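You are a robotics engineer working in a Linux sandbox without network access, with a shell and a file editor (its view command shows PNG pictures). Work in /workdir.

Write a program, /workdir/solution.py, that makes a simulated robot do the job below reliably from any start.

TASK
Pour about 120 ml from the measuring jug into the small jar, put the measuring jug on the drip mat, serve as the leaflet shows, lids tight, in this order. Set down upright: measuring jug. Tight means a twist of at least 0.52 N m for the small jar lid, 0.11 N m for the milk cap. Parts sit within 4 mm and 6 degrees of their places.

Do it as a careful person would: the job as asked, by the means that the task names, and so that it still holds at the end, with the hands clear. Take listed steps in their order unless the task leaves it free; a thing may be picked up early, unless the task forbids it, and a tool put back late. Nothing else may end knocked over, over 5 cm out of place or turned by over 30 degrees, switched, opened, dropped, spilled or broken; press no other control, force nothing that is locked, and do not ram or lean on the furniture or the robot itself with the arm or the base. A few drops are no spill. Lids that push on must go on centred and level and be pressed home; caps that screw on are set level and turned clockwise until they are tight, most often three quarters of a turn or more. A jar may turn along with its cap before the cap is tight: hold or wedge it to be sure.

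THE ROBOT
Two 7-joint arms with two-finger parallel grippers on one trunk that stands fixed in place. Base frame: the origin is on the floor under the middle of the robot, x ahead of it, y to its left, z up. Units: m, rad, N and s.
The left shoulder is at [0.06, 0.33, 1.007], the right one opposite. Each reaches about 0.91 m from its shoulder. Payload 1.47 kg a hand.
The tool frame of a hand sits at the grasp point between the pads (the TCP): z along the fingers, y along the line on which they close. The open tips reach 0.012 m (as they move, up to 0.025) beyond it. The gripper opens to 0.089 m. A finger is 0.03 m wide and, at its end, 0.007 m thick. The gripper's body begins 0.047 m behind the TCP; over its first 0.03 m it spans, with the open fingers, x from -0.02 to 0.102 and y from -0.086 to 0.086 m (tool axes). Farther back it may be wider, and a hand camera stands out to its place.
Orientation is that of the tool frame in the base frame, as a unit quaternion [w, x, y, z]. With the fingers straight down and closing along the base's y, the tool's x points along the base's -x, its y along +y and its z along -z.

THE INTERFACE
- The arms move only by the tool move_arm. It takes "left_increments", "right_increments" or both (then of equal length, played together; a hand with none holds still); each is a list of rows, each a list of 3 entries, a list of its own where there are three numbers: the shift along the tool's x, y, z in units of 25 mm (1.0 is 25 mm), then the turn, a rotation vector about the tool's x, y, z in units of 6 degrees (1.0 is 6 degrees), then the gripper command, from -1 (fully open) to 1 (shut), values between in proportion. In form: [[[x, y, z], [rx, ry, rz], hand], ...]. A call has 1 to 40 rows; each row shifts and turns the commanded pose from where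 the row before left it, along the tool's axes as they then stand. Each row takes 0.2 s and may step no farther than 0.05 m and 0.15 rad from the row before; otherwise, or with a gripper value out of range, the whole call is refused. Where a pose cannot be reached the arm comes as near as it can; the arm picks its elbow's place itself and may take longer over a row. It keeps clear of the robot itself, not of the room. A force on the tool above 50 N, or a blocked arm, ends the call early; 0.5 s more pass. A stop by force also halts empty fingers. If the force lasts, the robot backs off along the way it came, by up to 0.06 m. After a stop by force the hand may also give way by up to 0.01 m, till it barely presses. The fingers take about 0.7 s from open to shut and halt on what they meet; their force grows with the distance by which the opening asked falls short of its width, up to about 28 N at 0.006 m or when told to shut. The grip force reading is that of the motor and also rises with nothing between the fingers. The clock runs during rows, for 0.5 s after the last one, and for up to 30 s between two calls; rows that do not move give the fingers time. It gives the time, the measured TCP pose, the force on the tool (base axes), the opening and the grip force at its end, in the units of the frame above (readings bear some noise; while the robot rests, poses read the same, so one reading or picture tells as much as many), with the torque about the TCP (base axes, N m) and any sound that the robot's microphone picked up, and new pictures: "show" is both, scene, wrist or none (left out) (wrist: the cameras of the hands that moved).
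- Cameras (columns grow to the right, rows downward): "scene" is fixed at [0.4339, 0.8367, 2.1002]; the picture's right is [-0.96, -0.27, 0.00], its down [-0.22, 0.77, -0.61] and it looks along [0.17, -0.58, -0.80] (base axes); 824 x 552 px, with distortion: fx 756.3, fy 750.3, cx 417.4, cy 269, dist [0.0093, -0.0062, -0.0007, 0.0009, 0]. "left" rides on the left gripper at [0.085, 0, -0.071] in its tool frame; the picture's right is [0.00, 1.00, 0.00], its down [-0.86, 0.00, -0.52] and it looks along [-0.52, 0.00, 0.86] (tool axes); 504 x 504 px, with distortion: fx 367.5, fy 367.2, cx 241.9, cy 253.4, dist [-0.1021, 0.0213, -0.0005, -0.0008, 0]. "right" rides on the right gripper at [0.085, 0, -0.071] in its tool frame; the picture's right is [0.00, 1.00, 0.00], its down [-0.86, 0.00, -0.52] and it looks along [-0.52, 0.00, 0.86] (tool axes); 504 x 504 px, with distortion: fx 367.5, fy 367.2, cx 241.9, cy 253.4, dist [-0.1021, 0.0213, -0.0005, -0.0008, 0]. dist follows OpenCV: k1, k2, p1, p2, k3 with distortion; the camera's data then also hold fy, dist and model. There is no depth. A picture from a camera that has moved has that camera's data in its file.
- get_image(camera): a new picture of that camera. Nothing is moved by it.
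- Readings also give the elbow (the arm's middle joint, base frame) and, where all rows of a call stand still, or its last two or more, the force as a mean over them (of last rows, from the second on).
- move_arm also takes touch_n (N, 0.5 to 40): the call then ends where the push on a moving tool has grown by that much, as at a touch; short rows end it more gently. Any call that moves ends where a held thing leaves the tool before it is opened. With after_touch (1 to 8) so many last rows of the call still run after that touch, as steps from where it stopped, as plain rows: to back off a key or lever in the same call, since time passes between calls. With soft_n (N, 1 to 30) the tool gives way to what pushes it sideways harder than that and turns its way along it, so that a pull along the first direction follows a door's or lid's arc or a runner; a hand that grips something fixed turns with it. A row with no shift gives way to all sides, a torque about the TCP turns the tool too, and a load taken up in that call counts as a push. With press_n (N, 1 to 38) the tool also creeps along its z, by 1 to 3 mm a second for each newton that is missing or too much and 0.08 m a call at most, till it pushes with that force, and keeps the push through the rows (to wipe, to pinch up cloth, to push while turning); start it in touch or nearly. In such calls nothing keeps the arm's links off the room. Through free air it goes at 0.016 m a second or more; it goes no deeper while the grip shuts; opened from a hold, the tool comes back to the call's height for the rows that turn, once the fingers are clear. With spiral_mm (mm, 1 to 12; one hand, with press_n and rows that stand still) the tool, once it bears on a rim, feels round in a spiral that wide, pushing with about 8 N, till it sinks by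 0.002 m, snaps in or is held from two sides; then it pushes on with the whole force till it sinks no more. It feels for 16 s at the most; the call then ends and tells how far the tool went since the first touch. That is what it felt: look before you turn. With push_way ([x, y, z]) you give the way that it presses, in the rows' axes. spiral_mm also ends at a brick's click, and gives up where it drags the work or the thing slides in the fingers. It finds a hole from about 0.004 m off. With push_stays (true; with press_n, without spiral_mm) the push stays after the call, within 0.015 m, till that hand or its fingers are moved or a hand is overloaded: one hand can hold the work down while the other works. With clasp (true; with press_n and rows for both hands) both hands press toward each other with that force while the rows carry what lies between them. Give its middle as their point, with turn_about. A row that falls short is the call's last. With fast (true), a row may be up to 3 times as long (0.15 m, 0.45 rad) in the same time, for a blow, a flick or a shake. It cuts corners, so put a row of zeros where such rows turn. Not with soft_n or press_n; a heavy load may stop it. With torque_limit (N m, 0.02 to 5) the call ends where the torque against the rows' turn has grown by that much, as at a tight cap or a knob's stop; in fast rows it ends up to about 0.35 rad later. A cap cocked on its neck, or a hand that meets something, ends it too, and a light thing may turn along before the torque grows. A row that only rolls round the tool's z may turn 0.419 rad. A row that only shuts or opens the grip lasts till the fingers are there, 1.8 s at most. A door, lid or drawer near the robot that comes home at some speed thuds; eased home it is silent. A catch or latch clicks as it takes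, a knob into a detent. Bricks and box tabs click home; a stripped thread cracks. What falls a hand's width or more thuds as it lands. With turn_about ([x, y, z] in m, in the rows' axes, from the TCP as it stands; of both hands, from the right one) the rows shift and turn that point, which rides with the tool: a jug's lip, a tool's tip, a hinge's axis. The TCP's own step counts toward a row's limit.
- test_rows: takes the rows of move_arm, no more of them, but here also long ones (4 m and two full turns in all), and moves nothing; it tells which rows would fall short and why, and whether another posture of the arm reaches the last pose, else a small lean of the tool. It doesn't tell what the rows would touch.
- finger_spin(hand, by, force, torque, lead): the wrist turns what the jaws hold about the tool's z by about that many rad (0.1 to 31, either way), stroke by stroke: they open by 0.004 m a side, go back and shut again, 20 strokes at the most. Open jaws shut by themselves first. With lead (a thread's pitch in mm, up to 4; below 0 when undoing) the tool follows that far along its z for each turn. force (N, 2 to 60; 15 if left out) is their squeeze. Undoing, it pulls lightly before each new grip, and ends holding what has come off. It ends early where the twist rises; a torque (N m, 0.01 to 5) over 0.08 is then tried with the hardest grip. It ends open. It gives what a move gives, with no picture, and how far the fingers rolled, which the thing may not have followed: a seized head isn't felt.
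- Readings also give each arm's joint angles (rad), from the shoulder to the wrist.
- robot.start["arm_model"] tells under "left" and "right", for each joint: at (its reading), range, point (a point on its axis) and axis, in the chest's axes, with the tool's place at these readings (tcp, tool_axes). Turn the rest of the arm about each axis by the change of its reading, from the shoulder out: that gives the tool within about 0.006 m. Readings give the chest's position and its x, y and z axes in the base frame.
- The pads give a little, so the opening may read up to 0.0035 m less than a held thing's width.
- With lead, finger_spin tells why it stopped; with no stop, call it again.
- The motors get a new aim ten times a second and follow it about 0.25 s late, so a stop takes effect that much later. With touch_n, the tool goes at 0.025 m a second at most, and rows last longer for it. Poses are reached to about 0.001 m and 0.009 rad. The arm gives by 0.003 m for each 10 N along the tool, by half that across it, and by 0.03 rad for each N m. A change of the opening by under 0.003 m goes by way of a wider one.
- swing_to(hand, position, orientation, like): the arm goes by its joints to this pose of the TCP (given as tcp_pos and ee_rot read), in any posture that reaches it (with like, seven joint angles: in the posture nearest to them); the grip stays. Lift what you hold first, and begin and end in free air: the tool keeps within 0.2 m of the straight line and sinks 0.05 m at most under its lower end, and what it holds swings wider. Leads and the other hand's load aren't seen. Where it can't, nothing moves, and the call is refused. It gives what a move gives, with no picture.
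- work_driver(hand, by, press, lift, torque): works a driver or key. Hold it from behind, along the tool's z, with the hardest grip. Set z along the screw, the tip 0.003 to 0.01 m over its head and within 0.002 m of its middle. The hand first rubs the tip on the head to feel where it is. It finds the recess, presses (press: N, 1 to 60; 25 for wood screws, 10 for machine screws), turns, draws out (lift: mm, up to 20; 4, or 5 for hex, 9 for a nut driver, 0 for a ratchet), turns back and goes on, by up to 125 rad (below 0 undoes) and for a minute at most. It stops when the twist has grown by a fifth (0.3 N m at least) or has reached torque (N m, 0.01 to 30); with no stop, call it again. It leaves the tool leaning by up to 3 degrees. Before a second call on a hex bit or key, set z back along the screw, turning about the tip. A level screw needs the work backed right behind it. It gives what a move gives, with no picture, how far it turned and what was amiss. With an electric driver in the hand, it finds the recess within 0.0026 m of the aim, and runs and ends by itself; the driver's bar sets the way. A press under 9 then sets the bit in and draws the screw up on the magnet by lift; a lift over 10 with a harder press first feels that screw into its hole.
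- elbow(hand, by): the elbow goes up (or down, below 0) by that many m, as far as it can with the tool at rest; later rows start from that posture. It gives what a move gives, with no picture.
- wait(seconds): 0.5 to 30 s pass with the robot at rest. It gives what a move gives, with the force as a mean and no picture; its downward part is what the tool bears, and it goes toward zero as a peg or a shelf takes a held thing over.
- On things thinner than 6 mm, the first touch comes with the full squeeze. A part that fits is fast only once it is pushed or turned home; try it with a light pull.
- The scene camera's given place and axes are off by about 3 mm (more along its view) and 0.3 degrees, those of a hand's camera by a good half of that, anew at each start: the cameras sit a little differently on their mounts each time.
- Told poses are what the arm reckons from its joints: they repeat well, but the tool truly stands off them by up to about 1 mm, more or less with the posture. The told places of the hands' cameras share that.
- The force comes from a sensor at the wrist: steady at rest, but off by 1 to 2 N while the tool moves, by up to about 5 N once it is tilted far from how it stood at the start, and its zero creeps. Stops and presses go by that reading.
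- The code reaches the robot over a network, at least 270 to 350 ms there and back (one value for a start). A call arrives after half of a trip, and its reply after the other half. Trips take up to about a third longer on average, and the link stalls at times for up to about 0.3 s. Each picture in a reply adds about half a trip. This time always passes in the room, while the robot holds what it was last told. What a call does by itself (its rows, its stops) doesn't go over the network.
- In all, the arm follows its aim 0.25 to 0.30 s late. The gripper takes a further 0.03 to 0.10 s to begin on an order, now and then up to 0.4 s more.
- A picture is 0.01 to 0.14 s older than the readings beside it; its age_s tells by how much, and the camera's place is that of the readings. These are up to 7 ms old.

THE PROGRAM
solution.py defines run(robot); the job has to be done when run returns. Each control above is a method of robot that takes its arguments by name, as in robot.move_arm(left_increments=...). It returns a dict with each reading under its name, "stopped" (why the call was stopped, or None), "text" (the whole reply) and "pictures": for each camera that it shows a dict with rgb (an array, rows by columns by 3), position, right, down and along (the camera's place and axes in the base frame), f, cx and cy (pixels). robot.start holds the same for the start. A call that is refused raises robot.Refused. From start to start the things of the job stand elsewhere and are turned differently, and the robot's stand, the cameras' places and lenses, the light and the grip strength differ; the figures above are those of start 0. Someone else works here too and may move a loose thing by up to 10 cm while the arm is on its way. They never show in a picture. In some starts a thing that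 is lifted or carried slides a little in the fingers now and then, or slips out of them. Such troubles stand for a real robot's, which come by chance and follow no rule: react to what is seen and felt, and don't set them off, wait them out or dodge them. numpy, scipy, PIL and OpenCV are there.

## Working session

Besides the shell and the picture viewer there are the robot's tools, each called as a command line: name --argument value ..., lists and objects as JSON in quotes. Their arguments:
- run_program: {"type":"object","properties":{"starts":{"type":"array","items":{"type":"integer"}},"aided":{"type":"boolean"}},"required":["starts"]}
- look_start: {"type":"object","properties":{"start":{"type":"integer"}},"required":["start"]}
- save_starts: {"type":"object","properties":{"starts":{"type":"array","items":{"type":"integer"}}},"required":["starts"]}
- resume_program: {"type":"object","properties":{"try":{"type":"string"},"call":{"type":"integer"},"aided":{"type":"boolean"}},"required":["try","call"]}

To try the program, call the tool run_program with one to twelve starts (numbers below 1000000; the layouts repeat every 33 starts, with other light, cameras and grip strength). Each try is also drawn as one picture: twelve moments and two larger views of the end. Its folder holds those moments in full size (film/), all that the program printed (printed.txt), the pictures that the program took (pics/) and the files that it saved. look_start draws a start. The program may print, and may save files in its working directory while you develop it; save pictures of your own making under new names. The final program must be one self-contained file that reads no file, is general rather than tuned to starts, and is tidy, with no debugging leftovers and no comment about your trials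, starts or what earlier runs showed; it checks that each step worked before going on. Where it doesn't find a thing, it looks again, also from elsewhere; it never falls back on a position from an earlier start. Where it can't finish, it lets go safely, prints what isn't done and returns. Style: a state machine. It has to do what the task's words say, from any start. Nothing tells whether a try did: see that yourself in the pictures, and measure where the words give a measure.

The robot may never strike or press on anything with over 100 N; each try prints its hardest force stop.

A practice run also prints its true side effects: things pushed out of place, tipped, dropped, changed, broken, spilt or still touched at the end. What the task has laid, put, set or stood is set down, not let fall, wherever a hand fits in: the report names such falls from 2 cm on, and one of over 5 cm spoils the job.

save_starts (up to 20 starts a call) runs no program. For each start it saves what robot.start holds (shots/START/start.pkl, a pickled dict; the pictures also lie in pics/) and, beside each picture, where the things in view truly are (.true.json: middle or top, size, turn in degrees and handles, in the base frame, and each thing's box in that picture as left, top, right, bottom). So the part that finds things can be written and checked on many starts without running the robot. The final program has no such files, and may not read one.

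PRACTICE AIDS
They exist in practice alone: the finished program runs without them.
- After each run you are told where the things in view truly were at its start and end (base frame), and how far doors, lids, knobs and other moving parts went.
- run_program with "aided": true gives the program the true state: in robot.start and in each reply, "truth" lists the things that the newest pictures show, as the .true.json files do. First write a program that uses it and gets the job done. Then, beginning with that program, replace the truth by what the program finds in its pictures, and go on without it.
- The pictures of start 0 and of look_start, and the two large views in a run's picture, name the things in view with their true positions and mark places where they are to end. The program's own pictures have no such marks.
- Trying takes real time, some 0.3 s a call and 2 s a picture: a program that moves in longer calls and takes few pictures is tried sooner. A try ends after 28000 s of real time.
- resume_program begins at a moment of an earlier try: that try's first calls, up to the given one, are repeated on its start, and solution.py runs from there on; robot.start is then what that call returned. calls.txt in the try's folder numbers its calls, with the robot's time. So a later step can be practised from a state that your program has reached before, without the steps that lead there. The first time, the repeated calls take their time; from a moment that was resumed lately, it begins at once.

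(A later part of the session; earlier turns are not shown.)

```bash
cd /workdir && grep -c . tmp/fz_a.txt; for n in $(grep BAD tmp/fz_a.txt | cut -d' ' -f1); do echo "== $n"; sed 's/ *$//' tmp/fuzz_$n.txt | grep -v "recover$\|recover/" | awk '!s[$0]++' | tail -6 | cut -c1-170; done
```

```text
66
== 8
   *met seat_stirrer/seat/fetch/seize
   !seat_stirrer: the stirrer is in doubt: met stirrer:l60/2 tag:l90/3
   *slip order tag seat_tag/seat/insert/hover
   !seat_tag: the order tag slipped out of the fingers (fell 90 [0.86 0.14 0.9 ])
   !seat_tag: no hand can get at the order tag
   !Not done: order tag
== 10
   !fit_cork: the cork has swung in the fingers
   !fit_cork: the left arm found no way to put the cork down cork:l90/1 cork:l135/6 cork:l105/0 straw:l75/1 stirrer:l75/1 tag:l90/3
   *slip order tag seat_tag/seat/insert/hover
   !seat_tag: the order tag slipped out of the fingers (fell 90 [0.76 0.14 0.9 ])
   !seat_tag: no hand can get at the order tag
   !Not done: order tag
== 12
   *met fit_cork/seat/fetch/seize
   !fit_cork: the cork is in doubt: met cork:l105/2 straw:r75/1 stirrer:r75/1
   *slip stirrer seat_stirrer/seat/insert/hover
   !seat_stirrer: the stirrer slipped out of the fingers (fell 90 [ 0.8  -0.04  0.9 ])
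   !seat_stirrer: no hand can get at the stirrer
   !Not done: stirrer, order tag
== 21
   *swing straw seat_straw/seat/insert/hover
   !seat_straw: MOCK lost [ 0.26  0.56  0.15  0.97 -0.11  1.36  0.12] seat_straw/seat/insert/move/probe straw:l75/1
   *slip straw seat_straw/seat/insert/hover
   !seat_straw: the straw slipped out of the fingers (fell 90 [0.86 0.11 0.9 ])
   !seat_straw: no hand can get at the straw
   !Not done: straw, stirrer, order tag
== 28
   *slip closed jar stage_jar/set_down/hover/go
   !stage_jar: the closed jar slipped out of the fingers (fell 0 [ 0.48 -0.24  0.9 ]) jar:r90/1 H5.8 [l70h] jug:r25/5 jug:l50/3 jar:l75/3
   *slip small jar seat_jar/seat/insert/hover
   !seat_jar: the small jar slipped out of the fingers (fell 0 [0.91 0.22 0.9 ])
   !seat_jar: no hand can get at the small jar
   !Not done: small jar, jar lid, milk bottle, milk cap, syrup vial, cork, straw, stirrer, order tag
== 30
   *slip milk bottle seat_bottle/seat/insert/hover
   !seat_bottle: the milk bottle slipped out of the fingers (fell 0 [0.82 0.18 0.9 ]) bottle:l120/1 cap:l80/3 [l-120] vial:l75/1 cork:l75/2
   *slip cork fit_cork/seat/insert/hover
   !fit_cork: the cork slipped out of the fingers (fell 62 [0.8  0.11 0.9 ])
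   !fit_cork: no hand can get at the cork
   !Not done: cork, straw, stirrer, order tag
== 33
   *unseen serving board seat_tag/seat/insert/sight
   !seat_tag: the serving board is in doubt: it is not seen in its place
   !seat_tag: the left arm found no way to put the order tag down
   !seat_tag: the order tag slipped out of the fingers (fell 90 [0.86 0.04 0.9 ])
   !seat_tag: no hand can get at the order tag
   !Not done: order tag
== 39
   *swing straw seat_straw/seat/insert/hover
   !seat_straw: the straw has swung in the fingers
   *slip straw seat_straw/seat/insert/hover
   !seat_straw: the straw slipped out of the fingers (fell 90 [0.86 0.06 0.9 ])
   !seat_straw: no hand can get at the straw
   !Not done: straw, stirrer, order tag
== 41
   *swing cork fit_cork/seat/insert/look_in_hand
   !fit_cork: the cork has swung in the fingers straw:l60/2
   *slip straw seat_straw/seat/insert/hover
   !seat_straw: the straw slipped out of the fingers (fell 90 [0.91 0.06 0.9 ])
   !seat_straw: no hand can get at the straw
   !Not done: straw, stirrer, order tag
== 47
   *miss fit_cork/seat/fetch/seize
   !fit_cork: the cork is in doubt: shut cork:l105/2 straw:l60/2 stirrer:l75/1
   *slip stirrer seat_stirrer/seat/insert/hover
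   !seat_stirrer: the stirrer slipped out of the fingers (fell 90 [0.9  0.06 0.9 ])
   !seat_stirrer: no hand can get at the stirrer
   !Not done: stirrer, order tag
== 49
   *unseen milk bottle fit_cap/seat/insert/hover
   !fit_cap: the milk bottle is in doubt: it is not seen in its place cap:l80/3 [r-70@20] vial:r75/1 cork:r75/4
   *slip cork fit_cork/seat/insert/hover
   !fit_cork: the cork slipped out of the fingers (fell 62 [ 0.8  -0.04  0.9 ])
   !fit_cork: no hand can get at the cork
   !Not done: cork, straw, stirrer, order tag
== 55
   *unseen jar lid fit_lid/wind/come_to_twist/sight [l-200] H7.3 [l-200] H7.3 [l-70h] [l-200] bottle:l75/2
   *high seat_bottle/seat/insert/<lambda> cap:l80/3
   *slip milk cap fit_cap/seat/insert/hover
   !fit_cap: the milk cap slipped out of the fingers (fell 90 [0.75 0.18 0.9 ])
   !fit_cap: no hand can get at the milk cap
   !Not done: milk cap, syrup vial, cork, straw, stirrer, order tag
== 58
   *unseen closed jar open_jar/hold_jar/turn_jar/come_to_twist
   !open_jar: the closed jar is in doubt: it is not seen in its place H4.9 [r200] H5.5 [r70h] jug:l35/2 jar:l90/2 lid:l100/4 [l-200] H7.3 [l-200] H7.1 [l-70h] [l-200] bot
   *slip milk bottle seat_bottle/seat/insert/hover
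   !seat_bottle: the milk bottle slipped out of the fingers (fell 90 [0.77 0.23 0.9 ])
   !seat_bottle: no hand can get at the milk bottle
   !Not done: milk bottle, milk cap, syrup vial, cork, straw, stirrer, order tag
== 63
   !fit_cap: the milk cap is in doubt: it is not seen in its place [l-200] vial:l75/2 cork:l75/2 straw:l75/2
   *high seat_straw/seat/insert/<lambda> stirrer:l75/1
   *slip stirrer seat_stirrer/seat/insert/hover
   !seat_stirrer: the stirrer slipped out of the fingers (fell 90 [0.85 0.06 0.9 ])
   !seat_stirrer: no hand can get at the stirrer
   !Not done: stirrer, order tag
```

```bash
cd /workdir && ls && wc -l src/*
```

```text
__pycache__
dev
pics
runs
shots
solution.py
src
start0
tmp
    16 src/00_head.py
   152 src/10_geometry.py
   144 src/20_model.py
   320 src/30_motion.py
   218 src/35_things.py
   160 src/38_looks.py
   269 src/40_vision.py
   294 src/42_eyes.py
   617 src/45_skills.py
   520 src/50_job.py
  2710 total
(18:45) fixed: track handle +-15, low-view gain, wind (THREADS), locate agreeing, in_hand broad search, inspect state, cork: reply['heard']=='snap' at 4 N (Arm.sounds). mock fails left: 1 (no room), 3,21,24,30 (jug staging). run 013 next.
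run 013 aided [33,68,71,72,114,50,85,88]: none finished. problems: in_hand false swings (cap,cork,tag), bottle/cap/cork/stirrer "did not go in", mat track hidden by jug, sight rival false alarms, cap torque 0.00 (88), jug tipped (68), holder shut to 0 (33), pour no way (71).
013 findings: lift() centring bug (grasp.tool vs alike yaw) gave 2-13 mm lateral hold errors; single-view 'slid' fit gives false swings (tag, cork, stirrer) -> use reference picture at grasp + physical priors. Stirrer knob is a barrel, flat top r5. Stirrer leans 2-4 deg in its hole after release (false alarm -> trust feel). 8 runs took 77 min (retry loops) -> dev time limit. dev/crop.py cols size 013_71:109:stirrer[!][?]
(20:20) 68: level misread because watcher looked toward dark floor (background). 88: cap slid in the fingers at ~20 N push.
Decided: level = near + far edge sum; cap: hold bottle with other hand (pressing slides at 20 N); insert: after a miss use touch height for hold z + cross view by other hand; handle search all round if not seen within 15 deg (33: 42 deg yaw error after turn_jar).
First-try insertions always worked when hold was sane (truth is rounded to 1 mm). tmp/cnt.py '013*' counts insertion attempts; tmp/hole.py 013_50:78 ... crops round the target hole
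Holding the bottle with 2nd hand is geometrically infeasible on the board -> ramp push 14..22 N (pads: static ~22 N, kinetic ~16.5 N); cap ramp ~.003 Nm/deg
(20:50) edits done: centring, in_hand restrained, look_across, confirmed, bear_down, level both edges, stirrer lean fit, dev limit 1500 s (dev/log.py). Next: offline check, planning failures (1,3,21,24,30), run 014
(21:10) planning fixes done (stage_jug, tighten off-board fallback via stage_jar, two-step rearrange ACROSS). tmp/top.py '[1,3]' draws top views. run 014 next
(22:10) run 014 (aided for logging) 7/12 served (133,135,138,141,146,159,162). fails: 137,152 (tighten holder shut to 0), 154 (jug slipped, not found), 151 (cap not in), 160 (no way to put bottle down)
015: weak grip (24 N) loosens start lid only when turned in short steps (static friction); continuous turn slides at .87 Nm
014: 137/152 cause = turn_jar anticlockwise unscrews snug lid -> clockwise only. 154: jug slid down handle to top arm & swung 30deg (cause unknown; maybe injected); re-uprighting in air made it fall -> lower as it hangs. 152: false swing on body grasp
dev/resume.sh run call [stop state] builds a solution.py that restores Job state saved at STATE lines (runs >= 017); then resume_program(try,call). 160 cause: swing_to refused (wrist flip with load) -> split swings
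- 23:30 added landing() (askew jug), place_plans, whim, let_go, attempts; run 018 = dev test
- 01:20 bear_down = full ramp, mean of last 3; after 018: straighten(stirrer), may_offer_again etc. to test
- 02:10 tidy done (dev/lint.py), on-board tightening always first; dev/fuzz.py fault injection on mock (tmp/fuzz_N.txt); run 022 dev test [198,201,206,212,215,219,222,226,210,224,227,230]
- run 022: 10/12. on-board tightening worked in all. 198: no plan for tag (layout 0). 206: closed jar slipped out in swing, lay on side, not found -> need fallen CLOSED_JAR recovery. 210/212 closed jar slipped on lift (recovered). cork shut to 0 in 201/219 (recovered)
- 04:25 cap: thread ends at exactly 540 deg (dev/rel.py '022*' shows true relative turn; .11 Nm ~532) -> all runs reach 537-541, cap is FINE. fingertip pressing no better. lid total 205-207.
```

```bash
cd /workdir && cat src/35_things.py
```

```text
# --------------------------------------------------------------------------------------------- the things

MM = 0.001
ALL_ROUND = tuple(range(0, 360, 15))


class Grasp:
    """A way to hold a thing: the gripped point and the tool's pose in the thing's frame, and the gripped width."""

    def __init__(self, point, tool, width, opening, cost):
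        self.point, self.tool, self.width, self.opening, self.cost = point, tool, width, opening, cost


def grasps(point, width, beyond, pitches, best, headings=(0,), cost=0.0, slack=14):
    """Grasps of a point (mm) that lies beyond the TCP by so much; the nearer the best pitch, the better."""
    point = np.array(point) * MM
    return [Grasp(point, backed(tool_pose(point, heading, pitch), beyond * MM), width * MM,
                  min((width + slack) * MM, OPEN), cost + abs(pitch - best) / 40)
            for heading in headings for pitch in pitches]


def spaced(reach, step):
    """Even steps from -reach to reach."""
    return np.linspace(-reach, reach, 1 + int(np.ceil(2 * reach / step - 1e-9))) if reach > 0 else np.zeros(1)


def drum(radius, low, high):
    return post((0, 0), radius * MM, low * MM, high * MM)


def slab(left, right, half_width, low, high):
    return block(((left + right) / 2 * MM, 0), (right - left) / 2 * MM, half_width * MM, low * MM, high * MM)


class Thing:
    """A thing on the counter. Its frame sits in the middle of its foot, with z upward and x toward its handle."""

    def __init__(self, name, bulk, turns=(0,)):
        self.name, self.bulk, self.turns = name, bulk, turns
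        self.height = max(part[5] for part in bulk)
        self.radius = max(part[3] for part in bulk)
        self.extent = max(norm(np.array([abs(part[0]) + part[2], part[3], self.height / 2])) for part in bulk)
        self.pose = self.base = None

    def move_to(self, pose):
        """Gives the thing a new pose; what sits in it or on it goes along."""
        for rider in THINGS:
            if rider.base is self and rider.pose is not None:
                rider.move_to(pose @ inverse(self.pose) @ rider.pose)
        self.pose = pose

    @property
    def middle(self):
        return apply(self.pose, Z * self.height / 2)

    @property
    def upright(self):
        return lean_of(self.pose) < 4

    def has_pose(self, pose):
        """Whether a pose is much the same as the thing's."""
        turn = turn_between(self.pose, pose) if len(self.turns) == 1 else self.pose[:3, 2] - pose[:3, 2]
        return apart(pose, self.pose) < 0.004 and norm(turn) < 0.1

    def alike(self, poses):
        """All poses in which the thing is placed just as in one of these."""
        return [pose @ frame(yaw=turn) for pose in poses for turn in self.turns]

    def blocks(self, pose=None):
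        """The thing as obstacles."""
        pose = self.pose if pose is None else pose
        if lean_of(pose) < 4:
            return [block(apply(pose, (x, y, 0)), half_x, half_y, pose[2, 3] + low, pose[2, 3] + high, yaw_of(pose), r)
                    for x, y, half_x, half_y, low, high, _, r in self.bulk]
        level, blocks = frame(yaw=heading_of(pose[:3, 2])), []
        for x, _, half_x, half_y, low, high, _, _ in self.bulk:
            centre = apply(pose, (x, 0, (low + high) / 2))
            a, b, c = abs((level.T @ pose)[:3, :3]) @ (half_x, half_y, (high - low) / 2)
            blocks.append(block(centre, a, b, centre[2] - c, centre[2] + c, yaw_of(level)))
        return blocks

    def balls(self, pose):
        """Balls (x, y, z, radius, softness) that cover the thing."""
        balls = []
        for x, _, half_x, half_y, low, high, _, rounding in self.bulk:
            size = np.clip(half_y, 0.01, min(0.02, max(high - low, 0.01)))
            if rounding > size:
                plan = (rounding - size) * direction(np.arange(0, 360, 45))
            else:
                plan = np.outer(x + spaced(half_x - size, 2 * size), X)
            for point, z in itertools.product(plan, (low + high) / 2 + spaced((high - low - size) / 2, 1.5 * size)):
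                balls.append((*apply(pose, point + z * Z), 1.15 * size + 0.002, 0.008))
        return np.array(balls)


BOARD = Thing("serving board", [slab(-150, 150, 58, 0, 26)])
HOLDER = Thing("garnish holder", [slab(-220, 220, 32, 0, 8), slab(150, 218, 17, 0, 30), slab(51, 113, 10, 0, 18)])
MAT = Thing("drip mat", [slab(-55, 55, 55, 0, 7)])
JUG = Thing("measuring jug", [drum(38, 0, 55), drum(45, 55, 122), slab(-52, -40, 10, 105, 122),
                              slab(42, 75, 6, 33, 118)])
JAR = Thing("small jar", [drum(32, 0, 102), slab(32, 63, 6, 17, 81)])
CLOSED_JAR = Thing("closed jar", [drum(32, 0, 105), slab(32, 63, 6, 17, 81)])
LID = Thing("jar lid", [drum(32, 0, 14)], ALL_ROUND)
BOTTLE = Thing("milk bottle", [drum(20, 0, 56), drum(13, 56, 74)], ALL_ROUND)
CAP = Thing("milk cap", [drum(17, 0, 14)], ALL_ROUND)
VIAL = Thing("syrup vial", [drum(14, 0, 62)], ALL_ROUND)
CORK = Thing("cork", [drum(7.3, 0, 9), drum(12, 9, 21)], ALL_ROUND)
STRAW = Thing("straw", [drum(6, 0, 160)], ALL_ROUND)
STIRRER = Thing("stirrer", [drum(4, 0, 130), drum(7, 130, 150)], ALL_ROUND)
TAG = Thing("order tag", [slab(-25, 25, 2.5, 0, 46)])
COLLAR = Thing("pump collar", [drum(19, 0, 18)], ALL_ROUND)
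THINGS = [BOARD, HOLDER, MAT, JUG, CLOSED_JAR, JAR, LID, STRAW, STIRRER, TAG, COLLAR, VIAL, CAP, BOTTLE, CORK]
FLAT = (BOARD, HOLDER, MAT)
MAT_FLOOR = 0.004

# Where the leaflet shows each part: in or on which thing, and its pose in that thing's frame.
PLACES = {thing: (base, frame(np.array(position) * MM, yaw)) for thing, base, position, yaw in [
    (JAR, BOARD, (-90, 0, 14), 180), (LID, JAR, (0, 0, 91), 0), (BOTTLE, BOARD, (4.7, 15.6, 12), 0),
    (CAP, BOTTLE, (0, 0, 63), 0), (VIAL, BOARD, (65.7, 20, 12), 0), (CORK, VIAL, (0, 0, 52.7), 0),
    (STRAW, BOARD, (122, 34, 4), 0), (STIRRER, BOARD, (122, -20, 4), 0), (TAG, BOARD, (40, -40.3, 14), 0)]}
PARTS = list(PLACES)
PLACES[CLOSED_JAR] = PLACES[JAR]
# Where the garnish waits in its holder.
SOCKETS = {TAG: frame((0.082, 0, 0.008)), STRAW: frame((0.164, 0, 0.008)), STIRRER: frame((0.204, 0, 0.008))}
# How much higher a closure rests before it is screwed or pressed home.
PROUD = {LID: 0.005, CAP: 0.005, CORK: 0.002}

STEEP = (90, 75, 105, 60, 120)
GRASPS = {
    JAR: grasps((0, 0, 95), 57, 13, (90, 75, 60), 90, ALL_ROUND),
    CLOSED_JAR: grasps((0, 0, 98), 64, 10, STEEP, 90, ALL_ROUND) + grasps((0, 0, 101), 64, 8, (45, 30), 90, ALL_ROUND),
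    LID: grasps((0, 0, 7), 64, 14.5, (90,), 90) + grasps((0, 0, 10), 64, 16, (80, 100, 70, 110), 90, cost=1),
    BOTTLE: grasps((0, 0, 44), 40, 10, STEEP + (45, 130), 85),
    CAP: grasps((0, 0, 7), 34, 19, (90,), 90) + grasps((0, 0, 10), 34, 21, (80, 100, 70, 110), 90, cost=1),
    VIAL: grasps((0, 0, 40), 28, 14, STEEP + (45, 130), 85),
    CORK: grasps((0, 0, 15), 24, 20, STEEP, 90),
    STRAW: grasps((0, 0, 145), 12, 6, STEEP + (45, 135, 30), 80),
    STIRRER: grasps((0, 0, 140), 14, 8, STEEP + (45, 135, 30), 80),
    TAG: grasps((0, 0, 35), 5, 14, STEEP + (45, 135), 90, (0, 180))}
# Grasps of a part that lies or leans, from deep to shallow, and of one that stands on its head.
SLANTED = (45, 135, 30, 150, 60, 120)
FALLEN = {part: [grasp for rank, beyond in enumerate(depths)
                 for grasp in grasps((0, 0, z), width, beyond, pitches, 90, headings, cost=1.5 * rank)]
          for part, z, width, depths, pitches, headings in [
              (BOTTLE, 30, 40, (8, 13, 18, 22), SLANTED + (90,), (0,)),
              (VIAL, 28, 28, (14, 18, 22, 26), SLANTED + (90,), (0,)), (CORK, 12, 24, (25, 27, 29), SLANTED, (0,)),
              (CAP, 7, 34, (19, 21, 23), (90, 75, 105), (0,)), (LID, 7, 64, (14.5, 17, 19), (90, 80, 100), (0,)),
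              (STRAW, 110, 12, (27, 29, 31, 33), SLANTED[:4], (0,)),
              (STIRRER, 133, 14, (26, 28, 30, 32), SLANTED[:4], (0,)),
              (TAG, 28, 50, (30, 32, 34, 36), SLANTED[:4], (90, 270))]}
FALLEN[CAP] += grasps((0, 0, 14.5), 34, 19, (45, 135), 90, cost=4)
FALLEN[LID] += grasps((0, 0, 19.5), 64, 7.5, (45, 135), 90, cost=4)
ACROSS = {part: [grasp for rank, beyond in enumerate(depths) for best in (0, 180)
                 for grasp in grasps((0, 0, z), width, beyond, best + spaced(30, 15), best, cost=1.5 * rank)]
          for part, z, width, depths in [(BOTTLE, 28, 40, (8, 14)), (VIAL, 26, 28, (15, 20)), (CORK, 14, 24, (18, 23))]}
FLIPPED = {CORK: grasps((0, 0, 5), 24, 17.5, (-45, -135), -90), CAP: grasps((0, 0, -1.5), 34, 17.5, (-45, -135), -90),
           LID: grasps((0, 0, -5.5), 64, 7.5, (-45, -135), -90)}
JAR_BY_HANDLE = (grasps((55, 0, 64), 11, 10, (15, 22, 30), 22, (180,), slack=30)
                 + grasps((55, 0, 64), 11, 10, (135, 145, 155), 150, slack=30))
JUG_BY_HANDLE = (grasps((69, 0, 80), 10, 10, (20, 35), 35, (180,), slack=24)
                 + grasps((68, 0, 95), 10, 10, (50, 65), 35, (180,), slack=24)
                 + grasps((67, 0, 103), 10, 8, (80, 95), 35, (180,), slack=24))
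JUG_ASKEW = [grasp for skew in (15, 30, 45, 60, 75) for grasp in
             grasps((69, 0, 74), 10, 13, (15, 25, 40), 30, (180 - skew, 180 + skew), cost=skew / 25, slack=18)]
JUG_BY_BODY = grasps((0, 0, 68), 78, 8, (15, 25), 20, range(-60, 61, 15), cost=1.5)
JUG_ANYHOW = (JUG_BY_HANDLE, JUG_ASKEW, JUG_BY_BODY)
TWISTS = {LID: grasps((0, 0, 14), 64, 5, (90,), 90) + grasps((0, 0, 14), 64, 6, (80, 70, 60), 90, cost=2)
          + grasps((0, 0, 18), 64, 5, (45, 30), 90, cost=2),
          CAP: grasps((0, 0, 14), 34, 13, (90,), 90) + grasps((0, 0, 14), 34, 14, (80, 70, 60), 90, cost=2)}

# The fixed things round the board, as offsets from its middle: x from and to, y from and to; then z from and to.
FURNITURE = [
    (0.02, 0.45, -0.605, -0.30, 0.9, 1.012), (0.08, 0.45, -0.56, -0.335, 1.0, 1.18), (0.3, 0.5, -0.6, -0.3, 1.0, 1.26),
    (-0.02, 0.1, -0.525, -0.37, 1.115, 1.155), (0.0, 0.02, -0.375, -0.325, 0.94, 0.99),
    (0.115, 0.38, 0.26, 0.48, 0.9, 1.1), (0.09, 0.40, 0.26, 0.48, 1.1, 1.40), (0.325, 0.5, -0.19, 0.19, 0.9, 1.2),
    (0.45, 1.0, -2.0, 2.0, 0.9, 2.0), (-0.07, 0.45, 0.55, 1.2, 0.9, 1.03), (0.15, 0.45, 0.5, 1.2, 0.9, 1.22),
    (-0.1, 0.45, -1.0, -0.6, 0.9, 0.94)]
COUNTER_EDGE = -0.295
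WORKSPACE = (0.65, 0.1)
TRUNK = [post((-0.105, 0), 0.04, 0.7, 2.0), block((0, 0), 0.2, 0.45, 0.6, 0.74)]


class Room:
    """What the arms have to keep clear of. While things are unaccounted for, they leave headroom over the counter."""

    def __init__(self, centre):
        self.centre = np.array([centre[0], centre[1], COUNTER])
        self.headroom = 0.0
        self.fixed = TRUNK + [block(self.centre + ((x0 + x1) / 2, (y0 + y1) / 2, 0), (x1 - x0) / 2, (y1 - y0) / 2,
                                    low, high) for x0, x1, y0, y1, low, high in FURNITURE]

    def clutter(self, *but):
        return self.fixed + [part for thing in THINGS if thing.pose is not None and thing not in but
                             for part in thing.blocks()]

    def blocks(self, *but):
        return [block(self.centre + (COUNTER_EDGE + 1) * X, 1, 2, 0, COUNTER + self.headroom)] + self.clutter(*but)

    def grid(self, step, margin):
        """Points all over the part of the counter where the work is done."""
        x, y = np.meshgrid(np.arange(COUNTER_EDGE + margin, 0.33, step), np.arange(-0.62, 0.55, step), indexing="ij")
        return self.centre + np.stack([x, y, 0 * x], -1)

    def free_spots(self, clearance, near, within, *but):
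        """Bare spots of the counter within reach of some points, well apart; roomy ones near a point come first."""
        spots = self.grid(0.01, 0.055).reshape(-1, 3)
        for point, reach in within:
            spots = spots[norm(spots[:, :2] - point[:2]) < reach]
        room = np.minimum(distance_to(self.clutter(*but), spots, 0.2) - clearance, 0.04)
        order = np.argsort(norm(spots - near) - 4 * room)
        spots = spots[order[room[order] > 0]]
        chosen = []
        while len(spots):
            chosen.append(spots[0])
            spots = spots[norm(spots - spots[0]) > 0.045]
        return chosen
```

```bash
cd /workdir && sed -n 1,330p src/45_skills.py
```

```text
# ------------------------------------------------------------------------------------------------- skills

APPROACH, HOVER, HEADROOM = 0.06, 0.045, 0.165
ASKEW = 10
CAMERA_PLACE, CAMERA_PITCH = np.array([0.085, 0, -0.071]), 31
# The points, as offsets from the board, at which the left and the right hand look to see the whole counter.
OVERVIEW = [[(0.15, 0.08), (-0.14, 0.0), (-0.13, 0.27)], [(0.14, -0.1), (-0.15, -0.1), (-0.14, -0.37)]]
# The angles by which a hand may turn a lid in one stroke, and how much less welcome each of them is.
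SWEEPS = {200: 0, 120: 0.5, 70: 1.5, 30: 4}
# A hand that winds a lid down needs this much room under it.
SINKING = 0.007
# Where a part is tried, one after the other, round the place where its hole is seen.
FEELERS = np.vstack([0 * X, 0.001 * direction(np.arange(6) * 60), 0.002 * direction(np.arange(9) * 40)])


class Choice:
    """A planned way to pick a thing up."""

    def __init__(self, arm, grasp, plan, cost):
        self.arm, self.grasp, self.plan, self.cost = arm, grasp, plan, cost


def cheapest(options):
    return sorted(options, key=lambda option: option.cost)


def best_by_grasp(plans):
    return {plan.grasp: plan for plan in reversed(plans)}


def varied(plans, count):
    """The best few of some plans that differ clearly in where they put the hand."""
    chosen = []
    for plan in plans:
        if all(norm(turn_between(plan.stroke[-1], other.stroke[-1])) > 0.6 for other in chosen):
            chosen.append(plan)
    return chosen[:count]


def squeeze(arm, thing, grasp):
    arm.grip(0)
    if not -0.006 < arm.width - grasp.width < 0.004 or arm.width < grasp.width / 2:
        raise Astray(thing, f"the fingers shut to {arm.width / MM:.0f} mm")


def reach_in(arm, thing, tool):
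    """Moves the open fingers round a thing, feeling for anything in their way."""
    for force in 7, 12:
        if not arm.probe(tool, step=0.005, touch_n=force)["stopped"] or apart(arm.pose, tool) < 0.0025:
            return
    raise Astray(thing, "the fingers met something on their way")


def lying(part, spots):
    """Poses in which a part lies on its side at one of some spots."""
    pose = turned(frame((part.radius + 0.005) * Z), X, 90) @ frame(-part.height / 2 * Z)
    return [frame(spot, yaw) @ pose for spot in spots for yaw in ALL_ROUND[::2]]


def landing(arm):
    """The tool's poses in the frame of a target; a jug that hangs askew lands on its edge and is rolled upright."""
    pose = arm.pose @ arm.hold
    if arm.held is not JUG or lean_of(pose) < ASKEW:
        return [inverse(arm.hold)]
    edge = -0.033 * direction(heading_of(pose[2, :3]))
    return [turned(inverse(arm.hold), np.cross(Z, edge), lean, edge) for lean in np.linspace(lean_of(pose), 0, 6)]


class Astray(Setback):
    """A thing is not as it was believed to be, and has to be looked for."""

    def __init__(self, thing, sign):
        super().__init__(f"the {thing.name} is in doubt: {sign}")
        self.thing = thing


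class Twist:
    """A hand at a lid, which it turns stroke by stroke about the vertical through its centre."""

    def __init__(self, arm, thing, plan, centre):
        self.arm, self.thing, self.grasp, self.centre = arm, thing, plan.grasp, centre
        self.sense, self.sweep = np.sign(plan.sweep), abs(plan.sweep)
        self.start = shifted(plan.stroke[1], centre - plan.centre + SINKING * Z)
        self.idle = self.home = 0.0

    @property
    def angle(self):
        """How far the hand has come in this stroke."""
        return (self.sense * yaw_of(self.arm.pose @ inverse(self.start)) + 60) % 360 - 60

    @property
    def resistance(self):
        """The torque against the turn."""
        lever = origin(self.arm.pose) - self.centre
        return -self.sense * (self.arm.reading("moment") + np.cross(lever, self.arm.reading("force")))[2] - self.idle

    def grip(self, rise=0.0):
        """Takes a new grip at the beginning of the stroke."""
        self.arm.grip(self.grasp.opening)
        self.arm.way_out = HOVER * Z
        if abs(self.angle) > 2:
            self.turn(-self.angle)
            self.arm.settle()
        reach_in(self.arm, self.thing, shifted(self.start, rise * Z))
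        self.idle += self.resistance
        squeeze(self.arm, self.thing, self.grasp)

    def turn(self, angle, pace=8, lead=0.0, **options):
        """Turns by pace degrees a row and rises by lead a turn; tells whether the turn was stopped."""
        arm, count = self.arm, int(np.ceil(abs(angle) / pace))
        up = arm.pose[2, :3]
        if "press_n" in options:
            options["push_way"] = (-up).tolist()
        row = [(up * angle / count * lead / 360 / 0.025).tolist(), (up * self.sense * angle / count / 6).tolist(),
               arm.command()]
        pivot = apply(inverse(arm.pose), np.append(self.centre[:2], arm.pose[2, 3]))
        return bool(arm.play([row] * count, turn_about=pivot.tolist(), **options)["stopped"])

    def break_loose(self):
        """Turns by short steps, as pads at rest hold better than sliding ones, until the torque has come and gone."""
        peak = 0.0
        while self.angle < min(self.sweep, 80) - 5 and (peak < 0.5 or self.resistance > 0.3):
            if self.turn(7, pace=2.5):
                break
            peak = max(peak, self.resistance)

    def bear_down(self):
        """Makes a stroke with a push that grows as far as the pads hold; tells the torques on the way."""
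        self.grip(self.home)
        arm, torques = self.arm, [0.0]
        strength, height = float(arm.reading("grasp_force")), arm.pose[2, 3]
        for share in np.linspace(0.54, 0.8, 7):
            self.turn(min(self.sweep / 7, 12), pace=2, press_n=min(share * strength, 30), push_stays=True)
            if arm.pose[2, 3] < height - 0.005:
                break
            torques.append(self.resistance)
        arm.stay(4, press_n=1, push_way=(-arm.pose[2, :3]).tolist())
        return torques

    def turn_back(self):
        """Makes a stroke the other way round."""
        self.arm.grip(self.grasp.opening)
        self.turn(self.sweep - self.angle)
        squeeze(self.arm, self.thing, self.grasp)
        self.turn(-self.sweep, lead=-0.003)

    def leave(self):
        self.arm.grip(self.grasp.opening)
        self.arm.withdraw()


class Skills:
    """Looking, picking, placing and screwing. Each skill checks its outcome and raises Setback if it is amiss."""

    def __init__(self, robot):
        self.robot = robot
        readings = dict(robot.start)
        self.left, self.right = self.arms = [Arm(robot, name, readings) for name in ("left", "right")]
        self.left.other, self.right.other = self.right, self.left
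        self.eyes = Eyes(robot, self.arms)
        self.room = None
        self.confirmed = set()
        self.rests = {arm: self.rest_posture(arm.model) for arm in self.arms}

    def holding(self, thing):
        return next((arm for arm in self.arms if arm.held is thing), None)

    # Getting about

    @staticmethod
    def rest_posture(model):
        """The posture in which an arm waits beside the robot."""
        postures = model.solve(tool_pose((0.2, 0.62 * model.side, 1.22), 50 * model.side, 90)[None])[0]
        return postures[np.argmin(model.strain(postures) + abs(postures[:, [2, 4]]).sum(1))]

    def resting(self, arm):
        """The outline of an arm once it has made room."""
        return arm.outline() if arm.held else arm.outline(self.rests[arm], hand_balls([OPEN]))

    def travel(self, arm, posture):
        up, upright = arm.pose[2, :3], None
        if arm.held and lean_of(arm.pose @ arm.hold) < 45 and arm.model.tool(posture)[2, :3] @ up > 0.96:
            upright = (up, 22 if arm.held in (JUG, JAR) else 50)
        return arm.travel(posture, self.room.blocks(), upright)

    def leave_the_way(self, arm):
        """Takes an arm to its rest, or with its load to its side of the counter; tells whether there was a way."""
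        if not arm.held:
            return abs(arm.posture - self.rests[arm]).max() < 0.25 or self.travel(arm, self.rests[arm])
        spot = np.array([self.room.centre[0] + COUNTER_EDGE + 0.1, 0.52 * arm.model.side, COUNTER + HEADROOM + 0.03])
        tool = shifted(arm.pose, spot - origin(arm.pose @ arm.hold))
        plans = arm.rate([[turned(tool, Z, yaw, spot)] for yaw in ALL_ROUND], arm.hand(), self.room.blocks())
        return any(self.travel(arm, plan.first) for plan in plans[:3])

    def park(self, arm):
        """Gets an arm out of the way. If it is hemmed in, the other one goes first, or it feels its way back."""
        for way in -arm.pose[:3, 2], Z, unit(arm.model.shoulder + 0.3 * Z - origin(arm.pose)):
            if self.leave_the_way(arm) or self.leave_the_way(arm.other) and self.leave_the_way(arm):
                return
            arm.probe(shifted(arm.pose, 0.025 * (Z if arm.held else way)), step=0.005, touch_n=5)
        raise Setback(f"the {arm.name} arm found no way back")

    def go(self, arm, plans, purpose):
        """Takes the arm to the beginning of the first plan that it can get to."""
        for plan in plans[:6]:
            if self.travel(arm, plan.first):
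                arm.check_grip()
                return plan
        raise Setback(f"the {arm.name} arm found no way to {purpose}")

    # Looking

    def view_plans(self, arm, point, distance, slope, heading, other):
        """Plans that give the hand's camera a clear view of a point, down by slope and along heading if it can."""
        target = frame(-CAMERA_PLACE - distance * spin(-np.radians(CAMERA_PITCH) * Y) @ Z)
        tools, costs = [], []
        for way, extra in itertools.product(ALL_ROUND, (0, -slope / 4, 12)):
            tools += [tool_pose(point, way, slope + extra - CAMERA_PITCH) @ target,
                      tool_pose(point, way + 180, 180 - slope - extra - CAMERA_PITCH) @ target]
            costs += 2 * [abs(extra) / 12 + (0 if heading is None else abs(wrap(way - heading)) / 30)]
        tools = np.array(tools)
        sights = point + (apply(tools, CAMERA_PLACE) - point)[:, None] * np.linspace(1, -0.6, 33)[:, None]
        subjects = [thing for thing in THINGS if thing.pose is not None and norm((thing.middle - point)[:2]) < 0.02]
        blocked = np.minimum(distance_to(self.room.clutter(*subjects, *FLAT), sights),
                             distance_to_balls(*other, sights)) < 0.02
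        costs += 4 * blocked[:, :18].any(1) + 1.0 * blocked[:, 22:].any(1)
        return arm.rate(tools[:, None], hand_balls([OPEN]), self.room.blocks(), costs, other, breadth=30)

    def look_at(self, point, distance, slope, turn=None, arms=None):
        """A picture of a point by the free hand that suits best, turned so far from the view out of its shoulder."""
        options = []
        for arm in (arm for arm in arms or self.arms if not arm.held):
            if arm.other.held:
                self.park(arm.other)
            heading = None if turn is None else heading_of(point - arm.model.shoulder) + turn
            plans = self.view_plans(arm, point, distance, slope, heading, self.resting(arm.other))
            if plans:
                options.append((plans[0].cost + 3 * norm(point - arm.model.shoulder), arm, plans))
        if not options:
            raise Setback("there is no viewpoint within reach")
        _, arm, plans = min(options, key=lambda option: option[0])
        self.park(arm.other)
        self.go(arm, plans, "a viewpoint")
        arm.grip(OPEN)
        return self.eyes.shoot(arm)

    def overview(self, turn=None):
        """Pictures of the whole counter."""
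        return [self.look_at(self.room.centre + (x, y, 0), 0.36, 58, turn, [arm])
                for arm, points in zip(self.arms, OVERVIEW) if not arm.held for x, y in points]

    def close_up(self, thing, turn):
        return self.look_at(thing.middle, 0.19 + thing.extent * 0.8, 46, turn)

    def locate(self, thing, glimpsed=False):
        """Looks for a thing round its last place, then everywhere, and from several sides till there is no doubt."""
        pictures, agreeing = [], 0
        for turn in -30, 40, -80, 85, 0, -120:
            self.room.headroom = 0.0 if glimpsed else HEADROOM
            pictures.append(self.close_up(thing, turn) if glimpsed else self.look_at(thing.middle, 0.36, 58, turn))
            match = self.eyes.find(thing, pictures[-4:], thing.middle)
            clear = match and match.quality > SURE - 0.07 * (thing is JAR)
            agreeing = agreeing + 1 if match and glimpsed and thing.has_pose(match.pose) else 0
            if agreeing > 2 and match.lines > LIKELY or clear and match.handle_seen and glimpsed and len(pictures) > 1:
                thing.move_to(match.pose)
                return
            if len(pictures) == 3 and not clear:
                self.room.headroom = HEADROOM
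                rival = self.eyes.find(thing, self.overview(30))
                match = rival if rival and (not match or rival.quality > match.quality + 0.05) else match
            glimpsed = match is not None
            if match:
                thing.move_to(match.pose)
        raise Astray(thing, "it was not found")

    def sight(self, thing, *pictures):
        """Brings a thing's pose up to date from close pictures; a doubt that was just dispelled is not raised anew."""
        match, doubt = self.eyes.track(thing, pictures, thing.pose), None
        if match.lines < 0.25:
            doubt = "it is not seen in its place"
        elif apart(match.pose, thing.pose) > 0.01 or norm(turn_between(thing.pose, match.pose)) > 0.3:
            doubt = "it has moved"
        elif match.lines < 0.45 and thing not in FLAT:
            rival = self.eyes.find(thing, pictures, thing.middle)
            if (rival and rival.lines > match.lines + 0.1 and apart(rival.pose, match.pose) > 0.01
                    and not (thing in SOCKETS and lean_of(rival.pose) > lean_of(thing.pose) + 45)):
                doubt = "it seems to be elsewhere"
        if not doubt:
            thing.move_to(match.pose)
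        elif thing not in self.confirmed:
            raise Astray(thing, doubt)

    # Picking and placing

    def grasp_plans(self, arm, poses, options, blocks):
        """Plans to come with one of some grasps to a thing at one of some poses and lift it, the best first."""
        pairs = [(grasp, pose) for grasp in options for pose in poses if abs(pose[2] @ grasp.tool[:, 1]) < 0.14]
        if not pairs:
            return []
        tools = np.array([pose @ grasp.tool for grasp, pose in pairs])
        plans = arm.rate(np.stack([backed(tools, APPROACH), tools, shifted(tools, HOVER * Z)], 1),
                         hand_balls([options[0].opening, options[0].width]), blocks,
                         [grasp.cost / 2 for grasp, _ in pairs], self.resting(arm.other), breadth=100)
        for plan in plans:
            plan.grasp, plan.pose = pairs[plan.index]
        return plans

    def choices(self, thing, options, targets, but=()):
        """Ways to pick a thing up so that it can be put at one of the targets, the best first."""
        blocks, found = self.room.blocks(thing, *but), []
        for arm in self.arms:
            picks = best_by_grasp(self.grasp_plans(arm, thing.alike([thing.pose]), options, blocks))
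            places = best_by_grasp(self.grasp_plans(arm, thing.alike(targets), list(picks), blocks))
            found += [Choice(arm, grasp, picks[grasp], picks[grasp].cost + place.cost
                             + 0.3 * abs(picks[grasp].last - place.last).max()) for grasp, place in places.items()]
        return cheapest(found)

    def close_on(self, arm, thing, grasp, tool):
        """From the beginning of a stroke: has a last look at a thing, moves in and shuts the fingers on it."""
        arm.grip(grasp.opening)
        aim = inverse(thing.pose) @ tool
        self.sight(thing, self.eyes.shoot(arm))
        tool = thing.pose @ aim
        arm.move(backed(tool, 0.045))
        arm.way_out = -APPROACH * tool[:3, 2]
        reach_in(arm, thing, tool)
        squeeze(arm, thing, grasp)
```

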